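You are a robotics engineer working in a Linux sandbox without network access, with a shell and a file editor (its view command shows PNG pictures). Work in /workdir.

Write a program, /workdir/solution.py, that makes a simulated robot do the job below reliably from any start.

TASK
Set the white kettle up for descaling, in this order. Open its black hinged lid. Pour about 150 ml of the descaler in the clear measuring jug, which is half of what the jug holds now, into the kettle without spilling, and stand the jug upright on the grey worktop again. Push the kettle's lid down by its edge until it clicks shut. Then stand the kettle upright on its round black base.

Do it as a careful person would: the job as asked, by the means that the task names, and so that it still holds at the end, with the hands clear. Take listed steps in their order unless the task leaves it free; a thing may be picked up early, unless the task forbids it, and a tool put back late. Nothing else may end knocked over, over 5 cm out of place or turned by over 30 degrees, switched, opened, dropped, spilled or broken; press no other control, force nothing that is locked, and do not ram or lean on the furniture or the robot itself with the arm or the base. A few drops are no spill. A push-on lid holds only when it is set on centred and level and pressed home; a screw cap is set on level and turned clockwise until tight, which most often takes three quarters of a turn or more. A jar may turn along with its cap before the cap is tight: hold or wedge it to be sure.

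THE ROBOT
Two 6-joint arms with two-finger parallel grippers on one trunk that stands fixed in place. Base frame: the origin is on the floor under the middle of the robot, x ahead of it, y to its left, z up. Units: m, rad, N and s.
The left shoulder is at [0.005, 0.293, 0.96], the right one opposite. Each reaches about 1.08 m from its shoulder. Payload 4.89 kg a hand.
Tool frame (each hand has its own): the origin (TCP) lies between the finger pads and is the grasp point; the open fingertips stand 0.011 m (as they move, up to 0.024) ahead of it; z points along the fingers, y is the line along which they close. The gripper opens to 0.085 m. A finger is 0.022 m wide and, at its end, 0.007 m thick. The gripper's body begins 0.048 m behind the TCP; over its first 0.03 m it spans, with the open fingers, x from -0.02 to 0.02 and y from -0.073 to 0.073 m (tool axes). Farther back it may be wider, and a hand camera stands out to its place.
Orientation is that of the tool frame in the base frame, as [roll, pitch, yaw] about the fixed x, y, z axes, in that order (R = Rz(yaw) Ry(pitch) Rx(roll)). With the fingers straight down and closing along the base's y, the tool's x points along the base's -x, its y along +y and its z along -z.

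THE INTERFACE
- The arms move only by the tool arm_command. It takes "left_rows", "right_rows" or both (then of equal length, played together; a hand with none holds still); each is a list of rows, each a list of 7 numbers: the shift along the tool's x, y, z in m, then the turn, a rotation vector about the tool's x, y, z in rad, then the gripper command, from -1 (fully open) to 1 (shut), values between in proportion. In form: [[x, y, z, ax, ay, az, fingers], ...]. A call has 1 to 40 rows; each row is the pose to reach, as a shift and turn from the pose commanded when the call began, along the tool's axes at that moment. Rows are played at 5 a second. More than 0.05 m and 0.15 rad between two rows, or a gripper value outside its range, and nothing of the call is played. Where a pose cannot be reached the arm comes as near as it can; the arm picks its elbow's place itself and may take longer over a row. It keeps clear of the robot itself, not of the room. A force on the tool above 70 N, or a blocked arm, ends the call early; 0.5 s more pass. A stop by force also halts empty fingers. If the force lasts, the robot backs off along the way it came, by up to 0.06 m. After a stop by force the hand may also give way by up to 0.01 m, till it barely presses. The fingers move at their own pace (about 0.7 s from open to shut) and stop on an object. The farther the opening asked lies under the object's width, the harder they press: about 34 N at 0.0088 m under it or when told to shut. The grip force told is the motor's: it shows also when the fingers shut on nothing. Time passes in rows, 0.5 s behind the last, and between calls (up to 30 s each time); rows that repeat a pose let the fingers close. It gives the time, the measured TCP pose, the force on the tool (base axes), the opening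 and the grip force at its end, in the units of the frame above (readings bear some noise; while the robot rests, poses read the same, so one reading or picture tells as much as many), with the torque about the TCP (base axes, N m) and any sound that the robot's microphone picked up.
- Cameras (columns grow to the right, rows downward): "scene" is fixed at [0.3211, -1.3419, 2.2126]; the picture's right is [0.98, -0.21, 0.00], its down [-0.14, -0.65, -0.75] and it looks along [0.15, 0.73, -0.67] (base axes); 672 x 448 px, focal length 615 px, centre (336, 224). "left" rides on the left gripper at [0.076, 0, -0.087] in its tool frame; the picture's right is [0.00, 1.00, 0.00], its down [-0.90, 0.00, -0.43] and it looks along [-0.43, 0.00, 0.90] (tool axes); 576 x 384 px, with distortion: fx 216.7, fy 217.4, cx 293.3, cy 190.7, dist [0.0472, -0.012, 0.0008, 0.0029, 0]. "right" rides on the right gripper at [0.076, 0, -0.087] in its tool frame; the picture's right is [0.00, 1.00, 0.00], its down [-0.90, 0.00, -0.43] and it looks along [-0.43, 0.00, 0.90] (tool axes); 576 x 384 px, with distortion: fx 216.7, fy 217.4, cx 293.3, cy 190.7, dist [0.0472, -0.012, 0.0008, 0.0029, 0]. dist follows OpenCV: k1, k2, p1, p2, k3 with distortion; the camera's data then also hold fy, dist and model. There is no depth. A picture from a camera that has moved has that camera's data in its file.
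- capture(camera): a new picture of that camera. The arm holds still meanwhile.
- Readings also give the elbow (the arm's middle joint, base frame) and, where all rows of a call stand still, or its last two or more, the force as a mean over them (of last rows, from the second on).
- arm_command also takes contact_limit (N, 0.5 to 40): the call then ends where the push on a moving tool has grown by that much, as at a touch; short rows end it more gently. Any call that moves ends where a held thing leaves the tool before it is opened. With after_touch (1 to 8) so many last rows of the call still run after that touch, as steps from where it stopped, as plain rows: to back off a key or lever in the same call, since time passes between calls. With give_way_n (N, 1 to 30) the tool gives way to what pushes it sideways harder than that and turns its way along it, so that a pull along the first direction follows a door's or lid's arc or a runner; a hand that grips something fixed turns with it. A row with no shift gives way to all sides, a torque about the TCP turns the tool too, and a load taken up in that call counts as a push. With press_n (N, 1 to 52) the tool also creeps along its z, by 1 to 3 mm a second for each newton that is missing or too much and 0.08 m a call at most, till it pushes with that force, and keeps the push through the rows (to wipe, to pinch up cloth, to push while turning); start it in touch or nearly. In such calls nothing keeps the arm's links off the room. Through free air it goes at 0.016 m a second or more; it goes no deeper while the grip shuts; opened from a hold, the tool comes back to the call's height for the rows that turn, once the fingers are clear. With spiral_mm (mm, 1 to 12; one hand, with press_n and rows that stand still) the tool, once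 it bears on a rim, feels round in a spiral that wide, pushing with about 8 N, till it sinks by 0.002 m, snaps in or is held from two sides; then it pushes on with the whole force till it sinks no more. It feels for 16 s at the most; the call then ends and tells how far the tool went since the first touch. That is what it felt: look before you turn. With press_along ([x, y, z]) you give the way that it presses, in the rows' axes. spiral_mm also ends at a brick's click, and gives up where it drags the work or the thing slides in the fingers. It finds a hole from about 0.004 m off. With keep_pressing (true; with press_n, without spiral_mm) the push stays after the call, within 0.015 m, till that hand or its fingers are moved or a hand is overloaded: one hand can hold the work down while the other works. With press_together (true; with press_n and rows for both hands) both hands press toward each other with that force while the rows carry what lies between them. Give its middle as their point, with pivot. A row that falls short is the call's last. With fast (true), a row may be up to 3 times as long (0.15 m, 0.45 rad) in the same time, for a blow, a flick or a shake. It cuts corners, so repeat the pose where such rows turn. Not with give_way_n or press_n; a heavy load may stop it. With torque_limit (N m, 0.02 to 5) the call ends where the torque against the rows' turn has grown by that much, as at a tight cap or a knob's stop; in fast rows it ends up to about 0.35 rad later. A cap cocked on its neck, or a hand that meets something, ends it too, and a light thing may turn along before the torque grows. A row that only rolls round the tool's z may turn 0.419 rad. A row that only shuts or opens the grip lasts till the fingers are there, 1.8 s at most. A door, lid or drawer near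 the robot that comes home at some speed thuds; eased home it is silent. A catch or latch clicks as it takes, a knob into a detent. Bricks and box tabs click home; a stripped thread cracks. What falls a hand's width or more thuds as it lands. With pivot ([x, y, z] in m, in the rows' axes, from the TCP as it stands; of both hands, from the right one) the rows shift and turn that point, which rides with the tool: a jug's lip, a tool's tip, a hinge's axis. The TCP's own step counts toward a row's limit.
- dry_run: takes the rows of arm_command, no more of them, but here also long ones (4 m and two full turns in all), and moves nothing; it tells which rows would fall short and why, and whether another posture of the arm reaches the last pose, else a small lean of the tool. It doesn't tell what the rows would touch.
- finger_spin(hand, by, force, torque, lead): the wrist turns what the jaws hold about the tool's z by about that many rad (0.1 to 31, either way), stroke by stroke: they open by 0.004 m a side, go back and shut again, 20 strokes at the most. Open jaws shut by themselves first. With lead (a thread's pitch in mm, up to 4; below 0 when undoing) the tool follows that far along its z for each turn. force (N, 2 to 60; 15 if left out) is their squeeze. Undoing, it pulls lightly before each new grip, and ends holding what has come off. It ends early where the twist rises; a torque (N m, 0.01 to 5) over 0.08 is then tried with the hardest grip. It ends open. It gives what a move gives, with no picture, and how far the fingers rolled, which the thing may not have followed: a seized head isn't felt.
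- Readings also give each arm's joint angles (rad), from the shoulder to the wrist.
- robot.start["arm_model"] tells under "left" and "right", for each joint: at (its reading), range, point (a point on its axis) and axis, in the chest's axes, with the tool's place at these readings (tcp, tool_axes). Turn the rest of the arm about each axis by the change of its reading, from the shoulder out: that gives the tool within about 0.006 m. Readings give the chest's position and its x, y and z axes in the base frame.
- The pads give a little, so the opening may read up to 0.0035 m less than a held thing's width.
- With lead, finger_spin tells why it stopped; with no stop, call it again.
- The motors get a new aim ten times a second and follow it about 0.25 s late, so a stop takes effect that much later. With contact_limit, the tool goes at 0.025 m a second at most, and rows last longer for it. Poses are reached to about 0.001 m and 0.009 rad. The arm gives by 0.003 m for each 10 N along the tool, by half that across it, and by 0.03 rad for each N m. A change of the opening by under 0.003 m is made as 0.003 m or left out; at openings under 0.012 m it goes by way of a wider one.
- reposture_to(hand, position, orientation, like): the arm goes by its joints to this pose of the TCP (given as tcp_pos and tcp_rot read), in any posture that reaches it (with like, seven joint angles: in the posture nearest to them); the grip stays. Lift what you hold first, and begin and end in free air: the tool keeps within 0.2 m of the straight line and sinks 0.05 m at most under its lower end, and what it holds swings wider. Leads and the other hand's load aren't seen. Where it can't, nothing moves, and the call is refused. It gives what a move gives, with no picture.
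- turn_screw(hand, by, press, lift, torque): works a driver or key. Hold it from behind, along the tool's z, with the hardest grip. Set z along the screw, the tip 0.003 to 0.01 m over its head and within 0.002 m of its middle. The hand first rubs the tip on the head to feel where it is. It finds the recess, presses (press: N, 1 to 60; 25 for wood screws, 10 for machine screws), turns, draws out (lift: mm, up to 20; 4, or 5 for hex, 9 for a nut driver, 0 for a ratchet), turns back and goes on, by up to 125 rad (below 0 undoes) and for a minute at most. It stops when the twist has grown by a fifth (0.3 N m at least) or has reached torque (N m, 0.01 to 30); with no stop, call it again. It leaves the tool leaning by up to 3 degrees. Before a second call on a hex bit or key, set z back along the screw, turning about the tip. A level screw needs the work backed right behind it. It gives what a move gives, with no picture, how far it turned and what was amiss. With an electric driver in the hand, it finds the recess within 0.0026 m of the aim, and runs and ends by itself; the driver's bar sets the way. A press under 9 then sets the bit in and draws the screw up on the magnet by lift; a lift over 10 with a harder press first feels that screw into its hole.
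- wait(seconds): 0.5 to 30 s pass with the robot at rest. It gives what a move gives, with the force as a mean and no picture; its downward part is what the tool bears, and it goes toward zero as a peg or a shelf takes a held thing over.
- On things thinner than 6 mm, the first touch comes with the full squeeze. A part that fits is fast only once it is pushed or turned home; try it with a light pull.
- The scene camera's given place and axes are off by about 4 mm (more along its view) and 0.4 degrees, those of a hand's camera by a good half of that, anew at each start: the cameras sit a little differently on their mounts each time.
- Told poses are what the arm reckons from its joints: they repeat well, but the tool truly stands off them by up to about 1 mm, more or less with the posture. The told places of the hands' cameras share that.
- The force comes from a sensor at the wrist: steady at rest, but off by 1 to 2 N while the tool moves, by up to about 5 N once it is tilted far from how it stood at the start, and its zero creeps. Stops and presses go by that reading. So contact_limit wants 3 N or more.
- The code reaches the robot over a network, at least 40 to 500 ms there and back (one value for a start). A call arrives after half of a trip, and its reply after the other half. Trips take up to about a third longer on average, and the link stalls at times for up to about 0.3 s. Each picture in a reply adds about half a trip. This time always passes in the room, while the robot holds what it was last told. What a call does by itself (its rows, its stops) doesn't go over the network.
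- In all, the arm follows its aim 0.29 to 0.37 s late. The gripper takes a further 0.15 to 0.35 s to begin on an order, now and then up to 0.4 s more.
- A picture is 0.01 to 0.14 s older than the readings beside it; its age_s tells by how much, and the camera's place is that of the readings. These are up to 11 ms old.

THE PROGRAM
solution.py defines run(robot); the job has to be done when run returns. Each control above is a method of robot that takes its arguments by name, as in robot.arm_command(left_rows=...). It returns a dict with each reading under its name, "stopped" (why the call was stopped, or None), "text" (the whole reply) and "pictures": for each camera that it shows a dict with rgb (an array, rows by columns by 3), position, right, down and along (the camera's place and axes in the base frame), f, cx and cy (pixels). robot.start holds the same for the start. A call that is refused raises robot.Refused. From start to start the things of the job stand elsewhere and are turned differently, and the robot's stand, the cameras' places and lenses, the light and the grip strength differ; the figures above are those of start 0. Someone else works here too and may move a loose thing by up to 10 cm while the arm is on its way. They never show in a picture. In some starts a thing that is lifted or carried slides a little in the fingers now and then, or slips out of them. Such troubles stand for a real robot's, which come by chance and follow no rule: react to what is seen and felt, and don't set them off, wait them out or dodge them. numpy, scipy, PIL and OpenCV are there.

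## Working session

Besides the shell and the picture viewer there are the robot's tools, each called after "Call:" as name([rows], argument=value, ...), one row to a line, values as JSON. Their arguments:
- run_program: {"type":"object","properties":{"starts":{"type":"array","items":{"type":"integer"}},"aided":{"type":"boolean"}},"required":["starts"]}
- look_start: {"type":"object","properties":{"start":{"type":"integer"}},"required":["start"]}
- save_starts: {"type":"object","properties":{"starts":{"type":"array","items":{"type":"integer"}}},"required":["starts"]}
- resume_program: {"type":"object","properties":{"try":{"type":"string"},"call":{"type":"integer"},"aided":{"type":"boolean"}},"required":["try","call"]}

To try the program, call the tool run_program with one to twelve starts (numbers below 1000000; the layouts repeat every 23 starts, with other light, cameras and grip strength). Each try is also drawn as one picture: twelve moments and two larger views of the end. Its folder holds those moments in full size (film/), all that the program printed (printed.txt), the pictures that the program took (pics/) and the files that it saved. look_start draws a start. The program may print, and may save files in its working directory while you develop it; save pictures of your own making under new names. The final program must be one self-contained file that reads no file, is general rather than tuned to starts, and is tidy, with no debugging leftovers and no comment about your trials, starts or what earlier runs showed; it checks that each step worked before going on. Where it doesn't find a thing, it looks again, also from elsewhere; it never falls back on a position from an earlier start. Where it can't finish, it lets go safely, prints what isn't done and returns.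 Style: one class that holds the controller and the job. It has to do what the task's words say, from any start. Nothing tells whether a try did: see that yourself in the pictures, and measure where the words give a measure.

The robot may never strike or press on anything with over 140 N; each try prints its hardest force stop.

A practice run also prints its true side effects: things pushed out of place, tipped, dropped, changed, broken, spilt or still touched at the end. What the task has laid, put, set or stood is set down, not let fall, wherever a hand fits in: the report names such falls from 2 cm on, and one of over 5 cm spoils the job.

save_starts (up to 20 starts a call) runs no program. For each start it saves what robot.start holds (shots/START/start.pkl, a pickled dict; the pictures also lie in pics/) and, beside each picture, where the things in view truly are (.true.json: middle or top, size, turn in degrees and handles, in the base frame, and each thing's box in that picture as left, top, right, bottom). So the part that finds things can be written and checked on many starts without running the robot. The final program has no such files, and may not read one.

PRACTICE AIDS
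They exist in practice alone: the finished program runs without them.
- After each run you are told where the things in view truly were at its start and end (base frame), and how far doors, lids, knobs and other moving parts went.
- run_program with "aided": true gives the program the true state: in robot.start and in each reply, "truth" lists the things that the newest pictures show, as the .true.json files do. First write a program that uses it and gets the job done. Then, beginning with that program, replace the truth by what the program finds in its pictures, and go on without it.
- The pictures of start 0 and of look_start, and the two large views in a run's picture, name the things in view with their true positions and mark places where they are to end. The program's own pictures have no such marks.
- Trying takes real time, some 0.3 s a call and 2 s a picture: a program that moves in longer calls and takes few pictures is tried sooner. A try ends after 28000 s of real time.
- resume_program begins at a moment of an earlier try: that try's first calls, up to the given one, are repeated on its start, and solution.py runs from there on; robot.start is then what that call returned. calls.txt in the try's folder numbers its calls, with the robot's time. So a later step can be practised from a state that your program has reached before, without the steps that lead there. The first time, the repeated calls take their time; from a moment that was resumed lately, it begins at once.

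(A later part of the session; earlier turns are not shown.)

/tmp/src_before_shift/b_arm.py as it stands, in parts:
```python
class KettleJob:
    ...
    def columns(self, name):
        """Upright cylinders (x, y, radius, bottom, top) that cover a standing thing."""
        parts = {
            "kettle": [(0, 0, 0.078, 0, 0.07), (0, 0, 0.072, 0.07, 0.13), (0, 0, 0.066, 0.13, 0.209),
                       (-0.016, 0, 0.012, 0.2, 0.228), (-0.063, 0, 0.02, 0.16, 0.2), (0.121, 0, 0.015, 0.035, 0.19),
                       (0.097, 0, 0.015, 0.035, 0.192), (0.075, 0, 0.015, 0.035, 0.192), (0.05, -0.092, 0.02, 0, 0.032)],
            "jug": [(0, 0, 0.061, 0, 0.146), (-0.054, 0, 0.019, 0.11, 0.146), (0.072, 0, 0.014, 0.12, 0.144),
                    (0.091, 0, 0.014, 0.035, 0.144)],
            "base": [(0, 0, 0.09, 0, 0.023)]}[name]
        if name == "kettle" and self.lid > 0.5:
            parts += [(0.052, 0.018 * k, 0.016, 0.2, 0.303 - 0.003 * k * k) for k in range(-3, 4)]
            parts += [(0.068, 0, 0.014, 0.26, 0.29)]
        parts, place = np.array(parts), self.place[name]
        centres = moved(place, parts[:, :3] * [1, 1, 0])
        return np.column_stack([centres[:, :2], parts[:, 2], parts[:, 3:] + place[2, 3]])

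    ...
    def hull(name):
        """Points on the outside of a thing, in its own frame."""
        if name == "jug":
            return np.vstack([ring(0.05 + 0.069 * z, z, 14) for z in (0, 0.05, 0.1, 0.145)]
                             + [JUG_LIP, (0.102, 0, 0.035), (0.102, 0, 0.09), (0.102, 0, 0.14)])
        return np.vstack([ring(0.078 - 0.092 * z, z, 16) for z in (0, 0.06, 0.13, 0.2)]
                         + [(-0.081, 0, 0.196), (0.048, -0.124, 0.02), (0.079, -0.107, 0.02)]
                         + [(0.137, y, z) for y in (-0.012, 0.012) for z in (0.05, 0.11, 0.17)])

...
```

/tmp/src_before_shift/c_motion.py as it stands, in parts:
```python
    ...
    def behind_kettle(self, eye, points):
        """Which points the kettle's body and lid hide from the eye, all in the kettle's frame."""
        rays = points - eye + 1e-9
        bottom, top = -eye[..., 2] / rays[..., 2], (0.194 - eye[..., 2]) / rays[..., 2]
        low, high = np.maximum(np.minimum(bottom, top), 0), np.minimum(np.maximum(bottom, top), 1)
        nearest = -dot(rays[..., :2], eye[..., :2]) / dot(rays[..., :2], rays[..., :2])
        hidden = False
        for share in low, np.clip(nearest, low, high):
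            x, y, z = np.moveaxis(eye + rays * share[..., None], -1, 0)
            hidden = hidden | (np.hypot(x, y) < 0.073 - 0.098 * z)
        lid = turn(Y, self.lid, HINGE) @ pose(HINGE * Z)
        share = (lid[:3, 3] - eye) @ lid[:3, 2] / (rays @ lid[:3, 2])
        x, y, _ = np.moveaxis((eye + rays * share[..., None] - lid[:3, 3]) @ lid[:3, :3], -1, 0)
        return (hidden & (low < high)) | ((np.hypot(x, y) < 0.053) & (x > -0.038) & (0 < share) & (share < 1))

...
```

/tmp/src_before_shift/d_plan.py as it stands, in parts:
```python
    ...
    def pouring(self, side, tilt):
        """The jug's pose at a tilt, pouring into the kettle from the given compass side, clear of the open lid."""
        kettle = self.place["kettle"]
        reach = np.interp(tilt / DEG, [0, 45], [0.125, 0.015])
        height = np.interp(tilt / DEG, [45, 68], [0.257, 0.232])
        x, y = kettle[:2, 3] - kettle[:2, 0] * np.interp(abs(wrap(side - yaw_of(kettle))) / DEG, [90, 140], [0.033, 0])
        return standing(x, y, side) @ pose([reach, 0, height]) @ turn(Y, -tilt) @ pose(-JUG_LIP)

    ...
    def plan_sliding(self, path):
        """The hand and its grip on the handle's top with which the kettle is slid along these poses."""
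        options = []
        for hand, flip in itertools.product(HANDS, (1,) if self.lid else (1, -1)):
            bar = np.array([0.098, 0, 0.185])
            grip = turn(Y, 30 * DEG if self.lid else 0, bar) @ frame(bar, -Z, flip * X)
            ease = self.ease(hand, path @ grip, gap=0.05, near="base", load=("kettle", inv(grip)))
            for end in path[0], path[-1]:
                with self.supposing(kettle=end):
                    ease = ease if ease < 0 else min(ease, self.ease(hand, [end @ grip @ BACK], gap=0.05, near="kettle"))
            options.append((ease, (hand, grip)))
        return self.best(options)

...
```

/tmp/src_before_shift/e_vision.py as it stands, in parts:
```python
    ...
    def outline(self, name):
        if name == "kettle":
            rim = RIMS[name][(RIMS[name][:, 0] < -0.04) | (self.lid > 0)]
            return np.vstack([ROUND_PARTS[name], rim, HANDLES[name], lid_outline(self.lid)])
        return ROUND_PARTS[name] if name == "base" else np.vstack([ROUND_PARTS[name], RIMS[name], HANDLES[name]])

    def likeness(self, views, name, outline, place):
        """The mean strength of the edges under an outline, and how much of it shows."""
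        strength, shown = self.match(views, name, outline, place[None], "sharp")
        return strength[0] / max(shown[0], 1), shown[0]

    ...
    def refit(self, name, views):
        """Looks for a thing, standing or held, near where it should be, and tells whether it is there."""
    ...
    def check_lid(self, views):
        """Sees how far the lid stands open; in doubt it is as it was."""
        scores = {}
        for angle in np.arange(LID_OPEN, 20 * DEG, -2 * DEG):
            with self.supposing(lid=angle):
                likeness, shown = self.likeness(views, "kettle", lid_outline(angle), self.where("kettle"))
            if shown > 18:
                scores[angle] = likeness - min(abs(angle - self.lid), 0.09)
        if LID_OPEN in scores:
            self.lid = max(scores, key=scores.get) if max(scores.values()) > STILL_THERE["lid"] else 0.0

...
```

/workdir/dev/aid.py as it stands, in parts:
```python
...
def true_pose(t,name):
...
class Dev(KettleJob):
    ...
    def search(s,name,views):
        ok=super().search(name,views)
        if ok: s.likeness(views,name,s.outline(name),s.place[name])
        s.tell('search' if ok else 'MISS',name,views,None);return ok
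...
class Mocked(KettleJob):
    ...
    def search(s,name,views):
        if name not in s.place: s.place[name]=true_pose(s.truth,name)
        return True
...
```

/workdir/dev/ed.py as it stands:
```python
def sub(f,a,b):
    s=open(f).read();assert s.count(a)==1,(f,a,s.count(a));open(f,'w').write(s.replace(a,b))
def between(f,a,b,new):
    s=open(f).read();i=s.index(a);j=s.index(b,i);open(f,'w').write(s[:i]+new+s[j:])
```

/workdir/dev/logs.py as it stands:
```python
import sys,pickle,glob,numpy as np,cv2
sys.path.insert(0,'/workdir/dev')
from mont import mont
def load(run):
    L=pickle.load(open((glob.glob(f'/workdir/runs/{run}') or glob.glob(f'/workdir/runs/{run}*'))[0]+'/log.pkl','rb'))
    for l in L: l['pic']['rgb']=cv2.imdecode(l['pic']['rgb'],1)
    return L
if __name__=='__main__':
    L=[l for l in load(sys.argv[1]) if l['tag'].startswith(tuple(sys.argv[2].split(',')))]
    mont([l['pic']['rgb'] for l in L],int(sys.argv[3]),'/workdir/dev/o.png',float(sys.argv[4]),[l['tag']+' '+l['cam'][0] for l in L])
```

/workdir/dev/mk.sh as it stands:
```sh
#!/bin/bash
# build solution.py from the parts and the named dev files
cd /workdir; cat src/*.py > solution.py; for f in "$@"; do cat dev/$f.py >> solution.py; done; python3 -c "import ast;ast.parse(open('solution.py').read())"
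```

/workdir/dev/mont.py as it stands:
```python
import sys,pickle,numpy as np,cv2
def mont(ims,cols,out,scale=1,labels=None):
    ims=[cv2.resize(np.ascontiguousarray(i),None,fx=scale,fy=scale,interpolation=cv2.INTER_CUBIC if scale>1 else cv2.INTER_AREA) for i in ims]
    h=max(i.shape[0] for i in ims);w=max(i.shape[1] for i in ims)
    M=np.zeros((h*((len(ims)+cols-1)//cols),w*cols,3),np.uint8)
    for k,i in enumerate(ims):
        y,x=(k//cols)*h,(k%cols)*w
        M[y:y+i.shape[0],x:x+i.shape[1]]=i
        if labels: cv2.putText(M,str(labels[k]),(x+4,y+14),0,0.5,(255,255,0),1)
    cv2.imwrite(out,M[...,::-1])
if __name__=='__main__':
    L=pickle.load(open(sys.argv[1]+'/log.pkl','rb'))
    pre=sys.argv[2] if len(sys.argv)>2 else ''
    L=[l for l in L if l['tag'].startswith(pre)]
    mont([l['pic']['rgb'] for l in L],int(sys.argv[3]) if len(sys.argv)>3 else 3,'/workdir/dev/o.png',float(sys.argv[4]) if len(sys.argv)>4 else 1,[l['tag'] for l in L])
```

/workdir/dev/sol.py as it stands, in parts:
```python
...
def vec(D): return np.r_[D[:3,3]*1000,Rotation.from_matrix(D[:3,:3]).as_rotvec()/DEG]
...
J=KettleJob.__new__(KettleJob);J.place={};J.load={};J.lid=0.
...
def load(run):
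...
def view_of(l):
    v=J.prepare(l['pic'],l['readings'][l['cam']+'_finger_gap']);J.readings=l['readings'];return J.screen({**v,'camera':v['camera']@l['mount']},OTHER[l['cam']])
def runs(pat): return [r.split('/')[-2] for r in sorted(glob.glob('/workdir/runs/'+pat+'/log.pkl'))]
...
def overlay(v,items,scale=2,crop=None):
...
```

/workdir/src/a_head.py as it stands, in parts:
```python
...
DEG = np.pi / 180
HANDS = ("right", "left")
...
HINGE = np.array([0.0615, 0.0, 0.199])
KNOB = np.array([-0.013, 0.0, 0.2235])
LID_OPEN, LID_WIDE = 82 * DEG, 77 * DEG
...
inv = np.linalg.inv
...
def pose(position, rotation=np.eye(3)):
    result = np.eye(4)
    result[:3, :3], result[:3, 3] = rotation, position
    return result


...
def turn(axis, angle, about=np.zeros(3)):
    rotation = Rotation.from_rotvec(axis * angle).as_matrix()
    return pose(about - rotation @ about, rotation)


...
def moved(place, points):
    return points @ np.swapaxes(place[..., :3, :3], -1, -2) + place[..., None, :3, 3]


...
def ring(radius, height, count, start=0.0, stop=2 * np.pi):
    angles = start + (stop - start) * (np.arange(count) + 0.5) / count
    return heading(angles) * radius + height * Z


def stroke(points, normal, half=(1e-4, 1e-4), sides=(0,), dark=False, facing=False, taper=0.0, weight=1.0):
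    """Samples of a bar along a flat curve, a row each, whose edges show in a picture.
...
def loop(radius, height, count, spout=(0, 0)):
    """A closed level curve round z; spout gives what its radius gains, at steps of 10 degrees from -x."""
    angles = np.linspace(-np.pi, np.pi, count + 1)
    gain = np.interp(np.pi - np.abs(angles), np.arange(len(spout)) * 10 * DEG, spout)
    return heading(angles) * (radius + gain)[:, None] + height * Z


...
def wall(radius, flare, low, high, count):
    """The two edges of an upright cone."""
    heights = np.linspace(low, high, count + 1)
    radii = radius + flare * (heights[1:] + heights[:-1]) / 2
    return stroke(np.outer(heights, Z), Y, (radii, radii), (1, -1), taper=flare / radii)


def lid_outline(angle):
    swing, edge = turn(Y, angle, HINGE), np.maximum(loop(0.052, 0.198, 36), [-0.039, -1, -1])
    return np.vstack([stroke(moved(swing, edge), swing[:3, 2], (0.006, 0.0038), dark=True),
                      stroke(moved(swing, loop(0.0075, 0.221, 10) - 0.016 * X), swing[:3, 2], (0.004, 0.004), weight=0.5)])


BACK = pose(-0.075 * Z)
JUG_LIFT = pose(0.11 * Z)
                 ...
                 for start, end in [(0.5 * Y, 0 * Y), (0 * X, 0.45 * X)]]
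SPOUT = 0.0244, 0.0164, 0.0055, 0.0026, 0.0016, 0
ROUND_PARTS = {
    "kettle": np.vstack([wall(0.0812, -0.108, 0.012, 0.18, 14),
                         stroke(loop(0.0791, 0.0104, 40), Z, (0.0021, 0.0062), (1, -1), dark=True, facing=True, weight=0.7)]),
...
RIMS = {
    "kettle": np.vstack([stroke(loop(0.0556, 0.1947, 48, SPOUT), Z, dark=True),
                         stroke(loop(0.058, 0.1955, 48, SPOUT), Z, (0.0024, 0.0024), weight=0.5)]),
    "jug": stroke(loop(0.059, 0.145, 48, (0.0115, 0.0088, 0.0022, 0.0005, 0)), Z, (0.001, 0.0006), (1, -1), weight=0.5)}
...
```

```bash
cd /workdir/src; python3 - <<'E'
import sys;sys.path.insert(0,'../dev')
from ed import *
between('a_head.py','def lid_outline','BACK = pose','''def lid_outline(angle):
    swing, edge = turn(Y, angle, HINGE), np.maximum(loop(0.0505, 0.1972, 36), [-0.0345, -1, -1])
    return np.vstack([stroke(moved(swing, edge), swing[:3, 2], (0.008, 0.0066), dark=True),
                      stroke(moved(swing, loop(0.0042, 0, 10) + KNOB), swing[:3, 2], (0.005, 0.003), weight=0.5)])


''')
sub('a_head.py','SPOUT = 0.0244, 0.0164, 0.0055, 0.0026, 0.0016, 0','SPOUT = 0.0214, 0.0145, 0.0038, 0.0008, 0')
sub('a_head.py','loop(0.0556, 0.1947, 48, SPOUT)','loop(0.0552, 0.1944, 48, SPOUT)')
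sub('a_head.py','loop(0.058, 0.1955, 48, SPOUT)','loop(0.0572, 0.1945, 48, SPOUT)')
sub('a_head.py','wall(0.0812, -0.108,','wall(0.0814, -0.11,')
between('b_arm.py','            "kettle": [(0, 0, 0.078','            "jug": [(0, 0, 0.061','''            "kettle": [(0, 0, 0.081, 0, 0.07), (0, 0, 0.074, 0.07, 0.13), (0, 0, 0.067, 0.13, 0.209),
                       (-0.013, 0, 0.012, 0.2, 0.228), (-0.06, 0, 0.02, 0.16, 0.2), (0.124, 0, 0.015, 0.035, 0.19),
                       (0.1, 0, 0.015, 0.035, 0.192), (0.078, 0, 0.015, 0.035, 0.192), (0.053, -0.092, 0.02, 0, 0.032)],
''')
sub('b_arm.py','[(0.052, 0.018 * k,','[(0.055, 0.018 * k,')
sub('b_arm.py','[(0.068, 0, 0.014, 0.26, 0.29)]','[(0.071, 0, 0.014, 0.26, 0.29)]')
sub('b_arm.py','ring(0.078 - 0.092 * z, z, 16)','ring(0.081 - 0.105 * z, z, 16)')
sub('b_arm.py','[(-0.081, 0, 0.196), (0.048, -0.124, 0.02), (0.079, -0.107, 0.02)]','[(-0.08, 0, 0.196), (0.051, -0.124, 0.02), (0.082, -0.107, 0.02)]')
sub('b_arm.py','[(0.137, y, z)','[(0.14, y, z)')
sub('c_motion.py','0.073 - 0.098 * z','0.075 - 0.108 * z')
sub('d_plan.py','[90, 140], [0.033, 0]','[90, 140], [0.031, 0]')
sub('d_plan.py','bar = np.array([0.098, 0, 0.185])','bar = np.array([0.101, 0, 0.185])')
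sub('e_vision.py','(RIMS[name][:, 0] < -0.04) | (self.lid > 0)','(RIMS[name][:, 0] < -0.037) | (self.lid > 0)')
E
cd ..; cat > dev/trefit.py <<'E'
import sys;sys.path.insert(0,'/workdir/dev')
from sol import *
import collections
rng=np.random.default_rng(1);out=[]
for r in runs(sys.argv[1]):
    for i,l in enumerate(load(r)):
        if l['cam'] not in HANDS or 'kettle' not in l['fresh'] or not any(k in l['tag'] for k in('reach_for','inspect','check_kettle')): continue
        k=l['truth']['kettle']
        if k['tilt']!=0 or k['foot_top_z'][0]>0.912: continue
        T=true_pose(l['truth'],'kettle');v=view_of(l);J.load={};J.lid=l['truth']['kettle lid']['now']*DEG;J.place={'kettle':T}
        if J.likeness([v],'kettle',J.outline('kettle'),T)[1]<40: continue
        J.place={'kettle':T@pose([*rng.normal(size=2)*0.002,0])@turn(Z,rng.normal()*DEG)}
        ok=J.refit('kettle',[v]);q=J.likeness([v],'kettle',J.outline('kettle'),J.place['kettle'])
        e=vec(inv(T)@J.place['kettle']);true=J.lid;J.lid=LID_OPEN*(true>0.5);J.check_lid([v])
        out.append((r,i,l['tag'],ok,*q,e,(J.lid-true)/DEG))
pickle.dump(out,open('/tmp/refit_%s.pkl'%sys.argv[2],'wb'))
E
(python3 dev/trefit.py '04[06]*' a &  python3 dev/trefit.py '0[45]1*' b; wait); cat > /tmp/rep2.py <<'E'
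import pickle,numpy as np,collections
np.set_printoptions(precision=2,suppress=True,linewidth=200)
D=sum([pickle.load(open(f'/tmp/refit_{k}.pkl','rb')) for k in'ab'],[]);G=collections.defaultdict(list)
for r in D: G['/'.join(r[2].split('/')[:2])].append(r)
for k,R in G.items():
    E=np.array([r[6] for r in R]);d=np.hypot(E[:,0],E[:,1])
    print(k,len(R),'ok',sum(r[3] for r in R),'q',np.percentile([r[4] for r in R],[0,50]),'mean',E.mean(0)[[0,1,5]],'dist',np.percentile(d,[50,90,100]),'yaw',np.percentile(np.abs(E[:,5]),[50,90,100]),'lid',collections.Counter(round(r[7]) for r in R))
print([(r[0],r[1],r[6]) for r in D if np.hypot(*r[6][:2])>4])
E
python3 /tmp/rep2.py
```

```text
take/reach_for 83 ok 83 q [0.26 0.51] mean [ 0.01  0.25 -0.27] dist [1.1  1.82 3.6 ] yaw [0.36 0.82 1.98] lid Counter({0: 81, 22: 1, 5: 1})
inspect/look 98 ok 98 q [0.37 0.52] mean [-0.11 -0.07  0.03] dist [1.28 2.13 3.66] yaw [0.29 0.91 4.72] lid Counter({0: 93, -2: 3, -82: 1, -1: 1})
pour/check_kettle 85 ok 85 q [0.32 0.49] mean [-0.2  -0.21  0.03] dist [1.67 2.74 4.78] yaw [0.41 1.29 2.38] lid Counter({0: 85})
meter/check_kettle 49 ok 49 q [0.39 0.5 ] mean [ 0.01 -0.59  0.02] dist [1.82 2.96 5.63] yaw [0.43 1.31 2.21] lid Counter({0: 47, -2: 2})
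shut_lid/reach_for 26 ok 26 q [0.31 0.39] mean [ 0.71 -0.14 -0.17] dist [1.27 1.96 2.78] yaw [0.22 0.65 0.88] lid Counter({0: 26})
[('041_start50', 20, array([-0.31, -4.77,  0.  ,  0.  ,  0.  ,  0.67])), ('041_start50', 24, array([ 1.52, -5.41,  0.  ,  0.  ,  0.  ,  0.45])), ('041_start50', 29, array([ 1.55, -5.42,  0.  ,  0.  ,  0.  ,  0.47]))]
```

```bash
cd /workdir; python3 - <<'E'
import sys;sys.path.insert(0,'/workdir/dev')
from sol import *
D=sum([pickle.load(open(f'/tmp/refit_{k}.pkl','rb')) for k in'ab'],[]);ims=[]
for r in D:
    if abs(r[7])>4 or abs(r[6][5])>3:
        print(r);l=load(r[0])[r[1]];v=view_of(l);J.load={};J.place={};J.lid=l['truth']['kettle lid']['now']*DEG;T=true_pose(l['truth'],'kettle')
        v['rgb']=(255*(v['rgb']/255)**0.6).astype(np.uint8);ims.append(overlay(v,[('kettle',J.outline('kettle'),T)],2,(480,560)))
mont(ims,4,'/workdir/dev/o.png',1,['']*len(ims))
E
```

```text
('040_start10', 8, 'take/reach_for/snap', True, np.float64(0.484749358651805), np.float64(89.49897581487987), array([-2.2541,  0.1602,  0.    ,  0.    ,  0.    , -0.4487]), np.float64(21.999999999999915))
('046_start105', 33, 'inspect/look/snap', True, np.float64(0.48761401145252153), np.float64(105.1309249491843), array([ 0.4796, -1.5196,  0.    ,  0.    ,  0.    ,  4.7205]), 0.2000000000000003)
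('046_start82', 48, 'inspect/look/snap', True, np.float64(0.4766745677267822), np.float64(108.35952602148726), array([-2.108 , -1.4279,  0.    ,  0.    ,  0.    ,  4.1741]), 0.2000000000000003)
('041_start48', 9, 'inspect/look/snap', True, np.float64(0.3769889930372381), np.float64(152.19726465819556), array([-3.2178,  1.7365,  0.    ,  0.    ,  0.    , -0.7962]), -82.0)
('051_start1010', 12, 'take/reach_for/snap', True, np.float64(0.39803968842438264), np.float64(124.12788983963048), array([-0.8726,  0.7419,  0.    ,  0.    ,  0.    ,  0.1349]), np.float64(5.299999999999988))
```

View /workdir/dev/o.png

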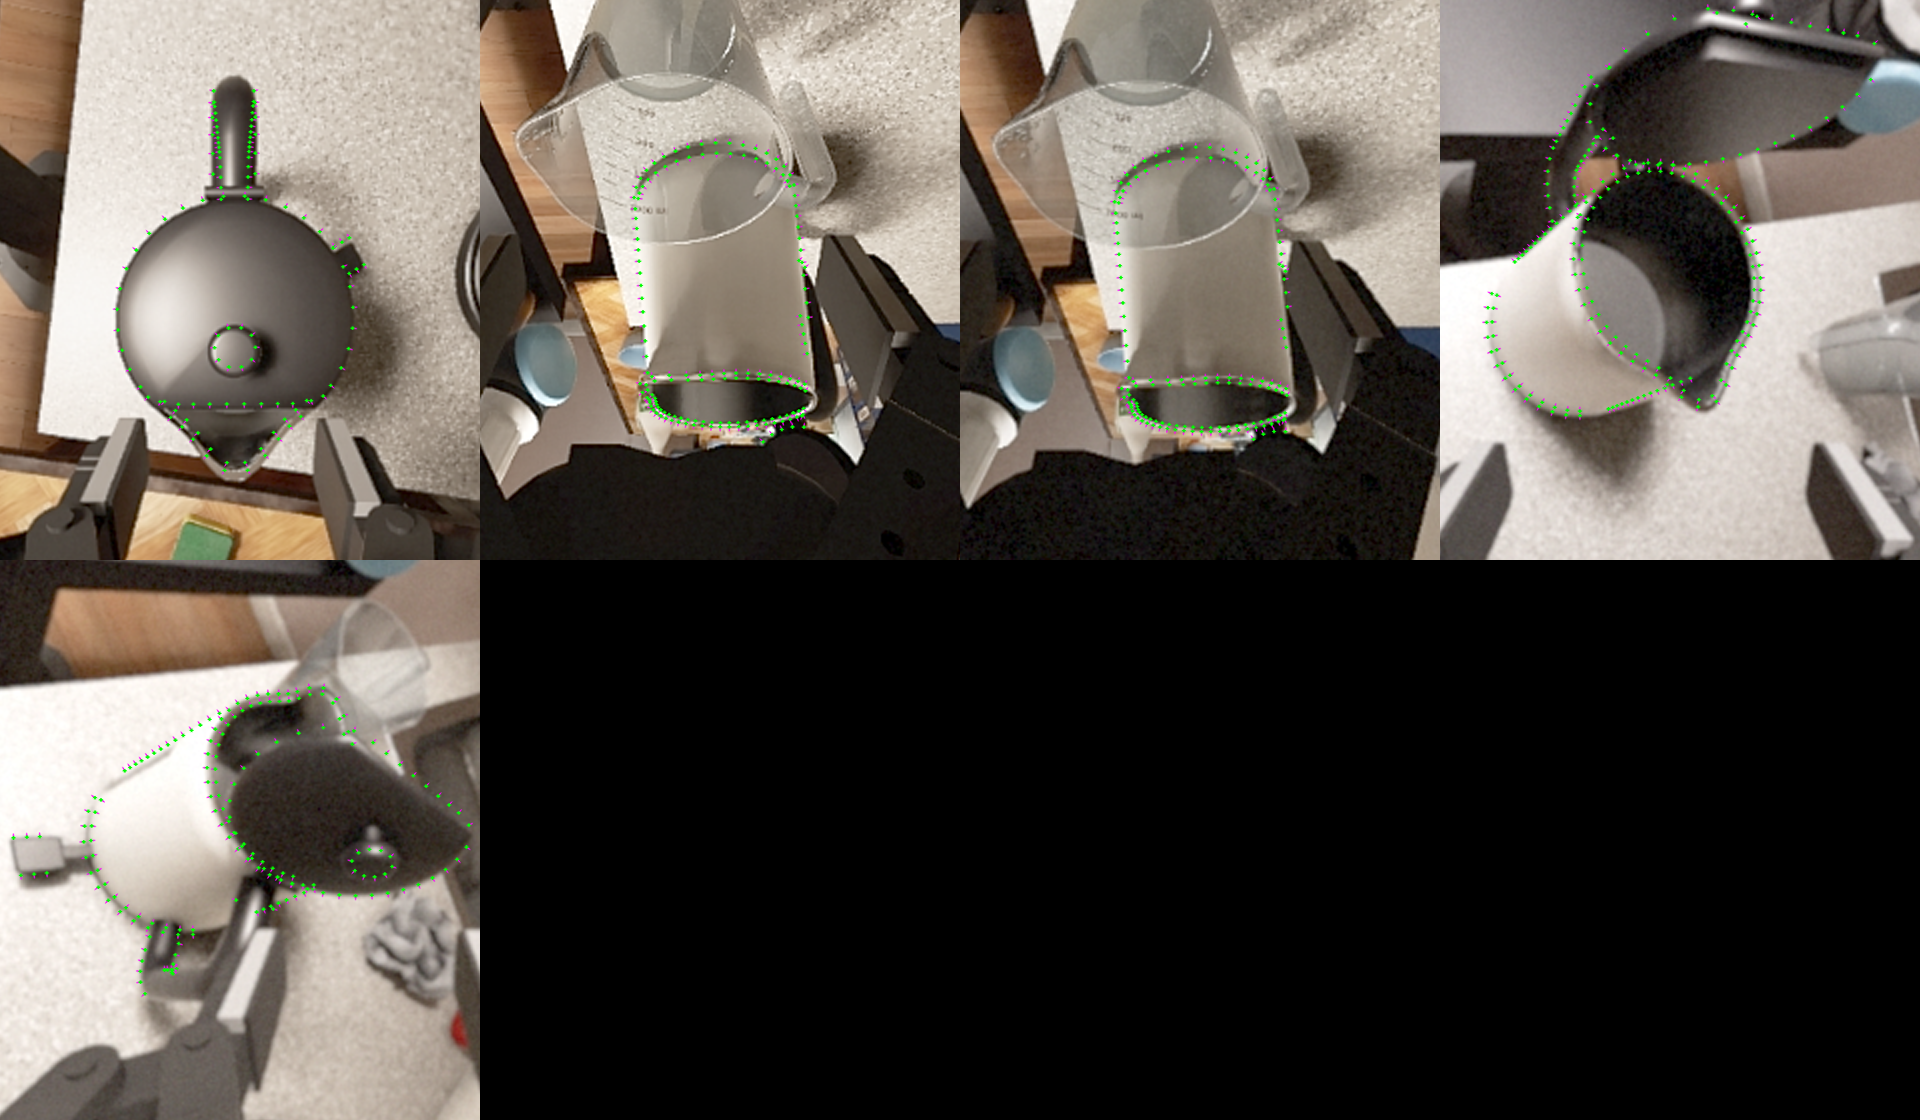

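```bash
cd /workdir; cat > dev/tsurvey.py <<'E'
import sys;sys.path.insert(0,'/workdir/dev')
from sol import *
A=np.arange(82,29,-2)
for r in sum([runs(p) for p in sys.argv[1:]],[]):
    L=load(r);i=0
    while i<len(L):
        if not L[i]['tag'].startswith('survey'): i+=1;continue
        j=i
        while j<len(L) and L[j]['tag'].startswith('survey'): j+=1
        l=L[j-1];V=[view_of(x) for x in L[i:j]];i=j
        if 'kettle' in [n for n,_ in l['load'].values()]: continue
        T=true_pose(l['truth'],'kettle');now=l['truth']['kettle lid']['now'];J.load={};J.lid=0.;J.corner=L[min(j,len(L)-1)]['corner'];J.place={'base':true_pose(l['truth'],'base')}
        ok=J.search('kettle',V)
        if not ok: print(r,'MISS');continue
        S=[]
        for a in A: J.lid=a*DEG;S.append(J.likeness(V,'kettle',lid_outline(a*DEG),J.place['kettle']))
        S=np.array(S);k=S[:,0].argmax();J.lid=now*DEG
        print(r,len(V),'true',now,'best',A[k],'%.2f/%.0f'%tuple(S[k]),'err',vec(inv(T)@J.place['kettle']).round(1),'q%.2f'%J.likeness(V,'kettle',J.outline('kettle'),J.place['kettle'])[0],flush=True)
E
(python3 dev/tsurvey.py '04[06]*' > /tmp/a.txt 2>&1 &  python3 dev/tsurvey.py '0[45]1*' > /tmp/b.txt 2>&1; wait); cat /tmp/a.txt /tmp/b.txt
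```

```text
040_start10 3 true -0.0 best 34 0.18/62 err [ 0.1 -0.2  0.   0.   0.   0. ] q0.44
040_start10 3 true 82.0 best 82 0.31/63 err [-0.2 -0.9  0.   0.   0.  -0.6] q0.42
040_start12 3 true -0.0 best 48 0.13/80 err [ 1.4  0.4  0.   0.   0.  -0.3] q0.55
040_start18 3 true -0.0 best 76 0.09/64 err [-0.2  0.6  0.   0.   0.   0.5] q0.52
040_start19 3 true -0.0 best 30 0.17/57 err [-0.5 -0.4  0.   0.   0.   0.1] q0.52
040_start20 3 true -0.0 best 30 0.09/86 err [ 1.2 -0.8  0.   0.   0.   0.2] q0.54
040_start21 3 true -0.0 best 70 0.15/54 err [ 1.2 -0.6  0.   0.   0.   0.1] q0.44
040_start22 3 true -0.0 best 68 0.08/75 err [-0.9 -0.7  0.   0.   0.  -0.1] q0.49
040_start8 3 true -0.0 best 70 0.21/44 err [ 0.   0.3  0.   0.   0.  -0.3] q0.49
046_start105 3 true -0.0 best 30 0.15/66 err [-0.2 -0.9  0.   0.   0.   0.4] q0.54
046_start105 3 true -0.0 best 80 0.09/38 err [ 0.1 -2.3 -4.5 -0.9  0.6 -0.4] q0.48
046_start108 3 true -0.0 best 56 0.14/43 err [-0.1  0.4  0.   0.   0.  -0.4] q0.47
046_start82 3 true -0.0 best 30 0.15/69 err [ 0.8 -0.6  0.   0.   0.   0.6] q0.52
046_start82 3 true 82.0 best 82 0.51/75 err [0.2 0.3 0.  0.  0.  1.1] q0.47
046_start85 3 true -0.0 best 32 0.12/55 err [-0.7  0.   0.   0.   0.   0.5] q0.48
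046_start85 3 true -0.0 best 34 0.12/66 err [-0.3 -0.4  0.   0.   0.   0.6] q0.52
046_start85 3 true -0.0 best 72 0.10/68 err [ 0.  -0.7  0.   0.   0.   0.6] q0.48
046_start92 3 true -0.0 best 44 0.12/88 err [-0.1 -0.1  0.   0.   0.   0.4] q0.55
046_start99 3 true -0.0 best 30 0.13/60 err [-0.2  0.4  0.   0.   0.  -0.4] q0.45
041_start46 3 true -0.0 best 38 0.11/88 err [ 0.6  0.3  0.   0.   0.  -0.1] q0.55
041_start47 4 true -0.0 best 32 0.10/87 err [1.3 0.4 0.  0.  0.  0.4] q0.40
041_start48 3 true -0.0 best 32 0.14/64 err [-0.1 -1.5  0.   0.   0.  -0. ] q0.50
041_start48 3 true 82.0 best 82 0.31/56 err [-1.4  0.   0.   0.   0.  -0.3] q0.43
041_start49 3 true -0.0 best 80 0.13/49 err [-1.2 -1.5  0.   0.   0.   0.8] q0.41
041_start50 3 true -0.0 best 52 0.13/59 err [-0.3 -1.4  0.   0.   0.  -0.4] q0.50
041_start50 3 true 82.0 best 82 0.40/69 err [ 1.3 -0.8  0.   0.   0.   0.2] q0.46
041_start51 3 true -0.0 best 66 0.22/45 err [-0.3 -0.1  0.   0.   0.   0.2] q0.44
041_start52 3 true -0.0 best 30 0.12/72 err [-0.7 -0.3  0.   0.   0.  -0.1] q0.56
041_start53 3 true -0.0 best 68 0.12/50 err [-0.2 -0.2  0.   0.   0.   0.2] q0.48
041_start53 3 true 81.8 best 82 0.36/74 err [ 0.1 -0.4  0.   0.   0.   0.2] q0.50
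041_start55 3 true -0.0 best 60 0.14/60 err [ 1.4 -0.5  0.   0.   0.   0.1] q0.51
041_start57 3 true -0.0 best 42 0.15/60 err [ 0.8 -0.7  0.   0.   0.  -0.2] q0.48
041_start60 3 true -0.0 best 56 0.23/54 err [ 1.5 -0.9  0.   0.   0.  -0.3] q0.50
041_start61 3 true -0.0 best 44 0.17/67 err [-0.1 -0.9  0.   0.   0.   0. ] q0.42
051_start1010 3 true -0.0 best 32 0.16/59 err [-0.1 -0.1  0.   0.   0.  -0.3] q0.54
051_start1010 3 true 74.7 best 76 0.49/68 err [-1.8  0.1  0.   0.   0.   0.3] q0.48
```

```bash
cd /workdir/src; python3 - <<'E'
import sys;sys.path.insert(0,'../dev')
from ed import *
sub('e_vision.py','np.arange(LID_OPEN, 20 * DEG, -2 * DEG)','np.arange(LID_OPEN, 29 * DEG, -2 * DEG)')
sub('e_vision.py','scores[angle] = likeness - min(abs(angle - self.lid), 0.09)','scores[angle] = likeness - min(abs(angle - self.lid), 0.09) - 0.05 * (angle < 73 * DEG)')
E
cd ..; ls runs/050_start1005/pics/*.png | sed 's/.*\///' | tr '\n' ' '; ls runs/050_start1005/film; python3 - <<'E'
import cv2,numpy as np,glob
ims=[]
for r in('050_start1002','050_start1005'):
    P=sorted(glob.glob(f'/workdir/runs/{r}/pics/*_[lr]*.png'))
    ims+=[cv2.imread(p) for p in(P[2],P[-2],P[-1])]
ims=[(255*(i/255)**0.6).astype(np.uint8) for i in ims]
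cv2.imwrite('/workdir/dev/o.png',cv2.resize(np.vstack([np.hstack(ims[:3]),np.hstack(ims[3:])]),None,fx=1.15,fy=1.15))
E
```

```text
000_left.png 000_right.png 000_scene.png 004_right.png 008_left.png 012_right.png 015_right.png 028_right.png 031_right.png 044_right.png 046_right.png 049_right.png 054_right.png 058_left.png 060_right.png 061_left.png 064_right.png 065_left.png 068_right.png 072_right.png 075_right.png 076_left.png 080_right.png 084_right.png 087_right.png 090_right.png 091_left.png 095_right.png 099_right.png 102_right.png 105_right.png 109_right.png 111_right.png 121_right.png 125_right.png 133_right.png 137_right.png 145_left.png 146_right.png 148_left.png 149_right.png 152_left.png 153_right.png 155_left.png 156_right.png 158_left.png 159_right.png 162_left.png 163_right.png 165_left.png 166_right.png 168_left.png 169_right.png 171_left.png 172_right.png 186_right.png 189_left.png 193_right.png 195_right.png 203_left.png 204_right.png 206_left.png 207_right.png 209_left.png 210_right.png 212_left.png 214_right.png 216_left.png 217_right.png 219_left.png 220_right.png 226_left.png 227_right.png 00_0s.png
01_37s.png
02_57s.png
03_85s.png
04_108s.png
05_136s.png
06_164s.png
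07_211s.png
08_249s.png
09_313s.png
10_372s.png
11_452s.png
```

View /workdir/dev/o.png

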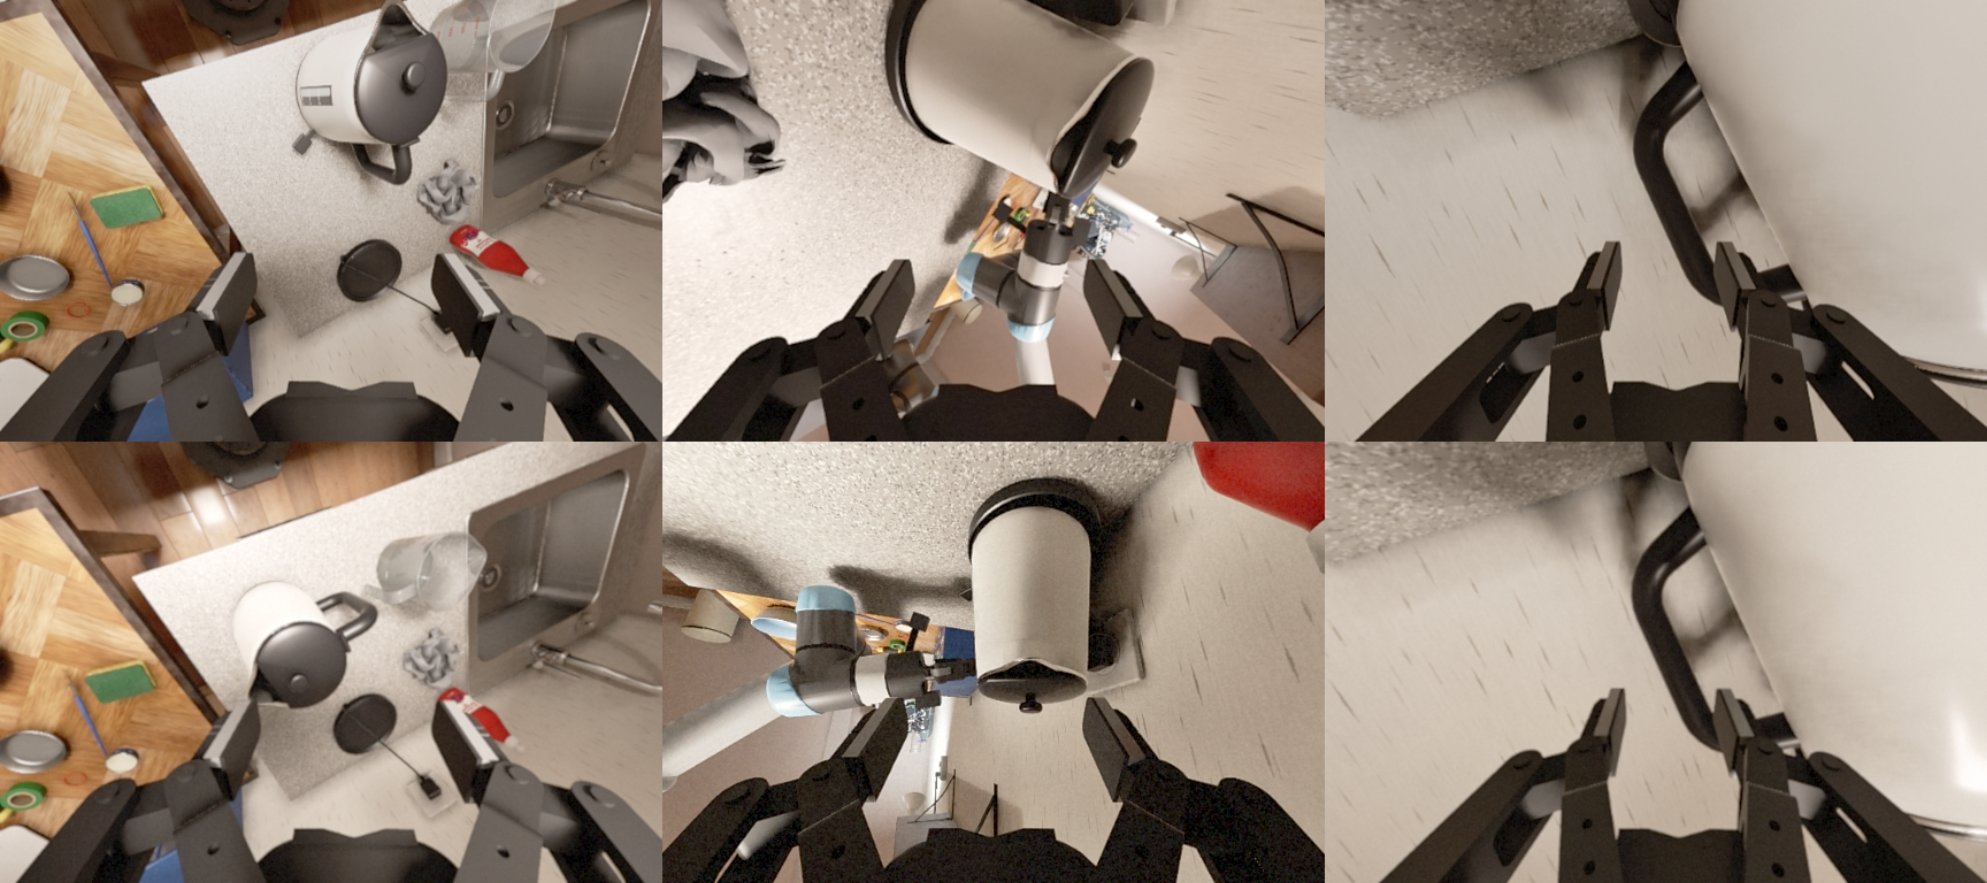

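View /workdir/runs/050_start1005/film.png

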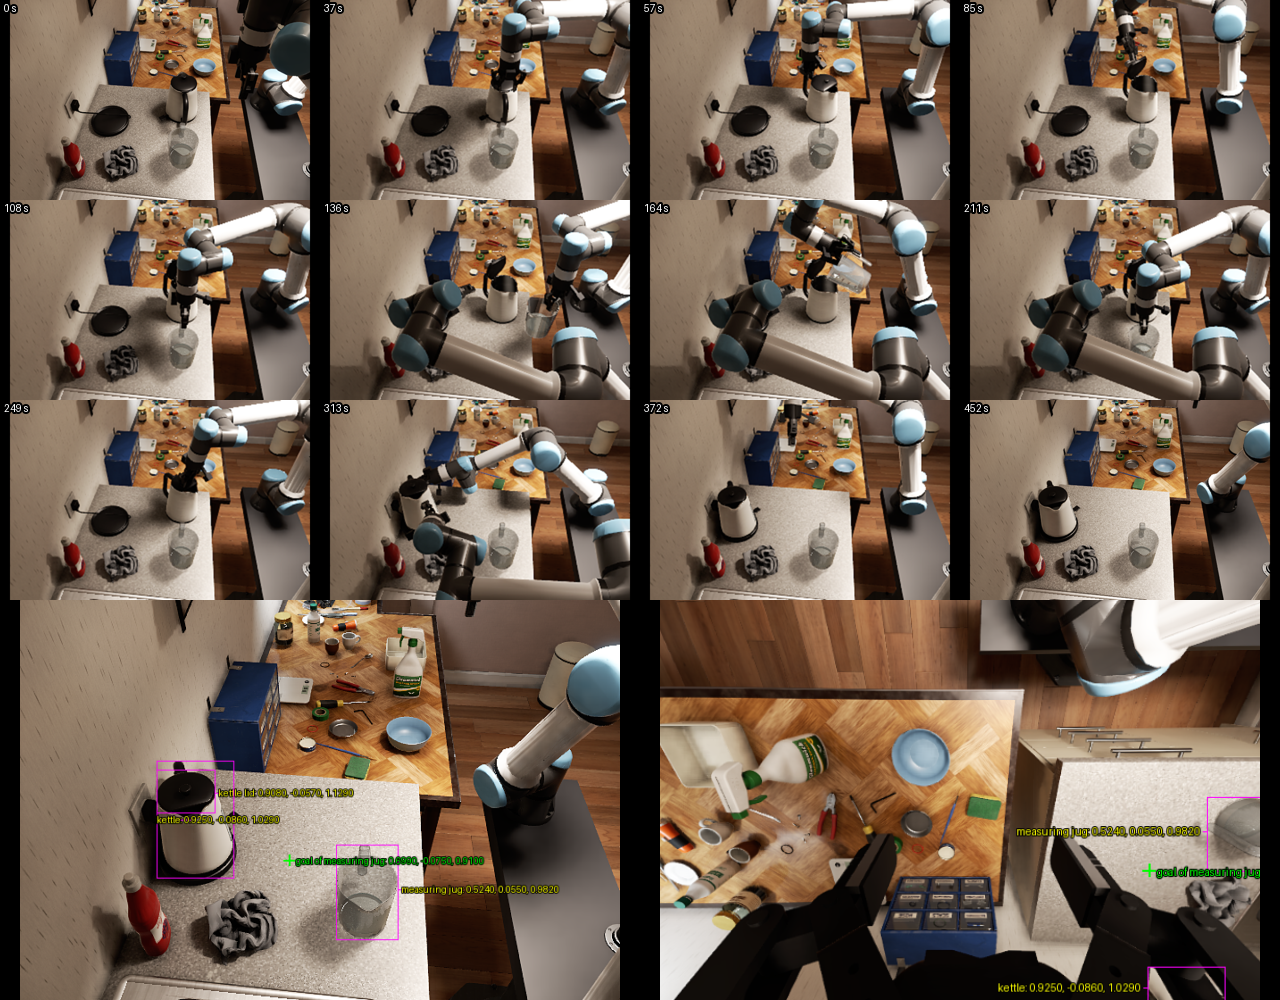

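```bash
cd /workdir; dev/mk.sh; awk 'length>120 {print FILENAME":"FNR": "$0}' src/*.py | sed 's/^src\///' ; python3 - <<'E'
import ast,collections,re
s=open('/workdir/solution.py').read();t=ast.parse(s)
defs=[n.name for n in ast.walk(t) if isinstance(n,(ast.FunctionDef,ast.ClassDef))]
for n in t.body:
    if isinstance(n,ast.Assign): defs+=[x.id for tg in n.targets for x in ast.walk(tg) if isinstance(x,ast.Name)]
    if isinstance(n,(ast.Import,ast.ImportFrom)): defs+=[a.asname or a.name for a in n.names]
use=collections.Counter([n.id for n in ast.walk(t) if isinstance(n,ast.Name) and isinstance(n.ctx,ast.Load)]+[n.attr for n in ast.walk(t) if isinstance(n,ast.Attribute)])
print('unused',[d for d in defs if not use[d]])
for f in ast.walk(t):
    if isinstance(f,ast.FunctionDef):
        st={n.id for n in ast.walk(f) if isinstance(n,ast.Name) and isinstance(n.ctx,ast.Store)}|{a.arg for a in f.args.args}
        ld={n.id for n in ast.walk(f) if isinstance(n,ast.Name) and isinstance(n.ctx,ast.Load)}
        if st-ld-{'_'}: print(f.name,st-ld-{'_'})
        if st&set(defs)&{d for d in defs if any(isinstance(n,ast.FunctionDef) and n.name==d for n in t.body)}: print('shadow',f.name,st&{n.name for n in t.body if isinstance(n,ast.FunctionDef)})
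print([f.name for f in ast.walk(t) if isinstance(f,ast.FunctionDef) and not ast.get_docstring(f)])
E
```

```text
a_head.py:190:                          (11.7, 72.9, -51.6, 74.2, -40), (11.7, 72.7, -35.8, 68.8, -34.2), (5.2, 68.5, -31.8, 62.7, -29.6),
a_head.py:191:                          (4.2, 58.3, -19.8, 58.2, 1.8), (-12.8, 43.6, 9.2, 43.7, -23.9), (17.7, 29.9, -48.4, 20.6, -59.3),
a_head.py:198:                          stroke(loop(0.0791, 0.0104, 40), Z, (0.0021, 0.0062), (1, -1), dark=True, facing=True, weight=0.7)]),
a_head.py:199:     "jug": np.vstack([wall(0.05, 0.069, 0.004, 0.13, 14), stroke(loop(0.0486, 0.0028, 36), Z, (0.002, 0.002), facing=True)]),
a_head.py:207:         stroke(bend([(0.0696, 0.178), (0.0996, 0.179), (0.121, 0.159), (0.1236, 0.121), (0.1263, 0.071), (0.1146, 0.048),
a_head.py:209:         stroke(np.outer(np.linspace(0.1055, 0.1275, 4), heading(-60 * DEG)) + 0.021 * Z, Z, (0.0134, 0.004), (1, -1), dark=True)]),
b_arm.py:115:         boxes = [(back, -2, 0, 2, 2, 3), (back - 0.21, -2, 1.42, 2, y + 0.064, 3), (back - 0.2, -2, 0, 2, y - 0.066, 1.1),
b_arm.py:167:         room.append(cdist(centres.reshape(-1, 3), others).reshape(len(centres), len(radii), -1) - radii[:, None] - sizes - 0.01)
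b_arm.py:172:         tools, centres, radii = self.arm_balls(hand, np.vstack([self.joints(hand), *self.reserved.get(hand, ())]), FULL_GAP)
c_motion.py:63:         scatter = np.random.default_rng(0).normal(size=(draws, *stops.shape)) * np.linspace(0.1, 0.5, draws)[:, None, None]
c_motion.py:131:         """Hands and tool poses for a picture of the target, the best first; earlier choices and a free sight count for more."""
c_motion.py:144:                     ease = self.ease(hand, [tool], alone=not busy, gap=FULL_GAP) if self.slack(joints[None]) > 0.05 else 0
d_plan.py:38:         """Poses to come behind the open lid's edge, astride the knob, to follow the edge down, to press it and to rise."""
d_plan.py:51:         return self.best((self.less(self.ease(hand, np.vstack(self.push_poses(flip, lean * DEG)), gap=0.04, near="kettle"),
d_plan.py:125:             ease = self.ease(hand, through([goal @ grip, JUG_LIFT @ goal @ grip]), False, gap=0.07, load=self.load[hand])
d_plan.py:132:         """Poses of the kettle low over the worktop: at start, before the base at a bearing, and on to above its middle."""
d_plan.py:152:                 ease = self.ease(hand, through(stops, 0.04, 0.25) @ grip, gap=0.045, near="base", load=("kettle", inv(grip)))
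d_plan.py:156:                         leave = self.ease(hand, through([seated @ grip, seated @ grip @ BACK]), gap=0.052, near="kettle")
d_plan.py:166:         """The goal for the held kettle, turned or left leaning as far as the arm needs it with the grip as it now is."""
d_plan.py:171:                 found = self.best([found, (self.less(min(self.kettle_move_ease(hand, place, BASE_SEAT), 0.8), cost), place)])
d_plan.py:175:         """A pose near by over which the held kettle can be stood as it hangs, on its base or well beside it, and the height."""
d_plan.py:186:         """The hand and its grip on the kettle: jaws rolled across the handle's bar, so that their edges take the weight."""
d_plan.py:205:                     ease = ease if ease < 0 else min(ease, self.ease(hand, [end @ grip @ BACK], gap=0.05, near="kettle"))
d_plan.py:210:         """Poses along which to slide the kettle so that the steps, given as (plan, lid angle), or else the first ones, become easy."""
d_plan.py:232:             path = np.array([pose(share * np.array(shift)) @ kettle @ turn(Z, share * spin) for share in np.linspace(0, 1, 13)])
d_plan.py:235:                 found = self.best([found, (self.less(min(slide + 1, rate(path[-1], found[0] + cost if found[0] >= 0 else 0)), cost), path)])
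e_vision.py:14:                 disc = cv2.circle(np.zeros(view["free"].shape, np.uint8), (int(u), int(v)), int(view["f"] * radius / depth), 1, -1)
e_vision.py:27:         """Maps of edge strength (up to about 200) for 24 directions, measured against the noise and the strongest edge nearby."""
e_vision.py:61:         """Where an outline's edges fall in a view for each of the poses: column, row, direction (0 to 24) and weight."""
e_vision.py:66:         a, b, c = (eyes @ axis.T - dot(middle, axis) for axis in (outward / wide[:, None], normal / thick[:, None], tangent))
e_vision.py:158:         rough = np.vstack([ROUND_PARTS[name], RIMS[name][RIMS[name][:, 0] > -0.04]]) if name in RIMS else ROUND_PARTS[name]
e_vision.py:196:         pivot, spread = (inv(self.load[hand][1])[:3, 3], HELD_SPREAD[name]) if hand else (0.1 * Z, self.freedom(name, places[0]))
e_vision.py:232:         """How well the edge of the liquid's darker, greener surface shows in a view of the jug, for each of the AMOUNTS."""
f_job.py:16:             if len(views) >= 3 and (self.corner or self.find_corner(views)) and all(self.search(name, views) for name in names):
f_job.py:25:         height, elevations, distances = {"kettle": (0.17, (58, 72), (0.27, 0.33)), "jug": (0.06, (55, 70), (0.27, 0.33))}[name]
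f_job.py:33:         """Brings the free hand's camera to bear on the target, if there is room clear of where the working hand will go."""
f_job.py:227:             sweep = np.array([self.place["jug"], *path[::2], *[self.pouring(side, tilt * DEG) for tilt in (20, 40, 60, 74)]])
f_job.py:229:             self.watch(hand, sweep @ grip, kettle[:3, 3] + 0.17 * Z, bearings, (35, 48, 22, 60), moved(kettle, ring(0.06, 0.2, 8)))
f_job.py:266:         return level_distance(self.place["kettle"], self.place["base"]) < 0.01 and tilt_of(self.place["kettle"]) < 4.5 * DEG
unused ['__init__']
shadow inverse {'bend'}
shadow forward {'bend'}
['unit', 'dot', 'wrap', 'heading', 'pose', 'turn', 'standing', 'level_distance', 'yaw_of', 'tilt_of', 'moved', 'halfway', 'ring', 'lid_outline', 'run', '__init__', 'column_distance', 'note', 'tool', 'joints', 'gap', 'force', 'jaws', 'pause', 'is_at', 'rest_pose', 'park', 'need', 'less', 'outline', 'found', 'tip', 'open_lid', 'pour', 'shut_lid', 'seated', 'seat_kettle', 'run', 'free', 'at', 'rate', 'poses']
```

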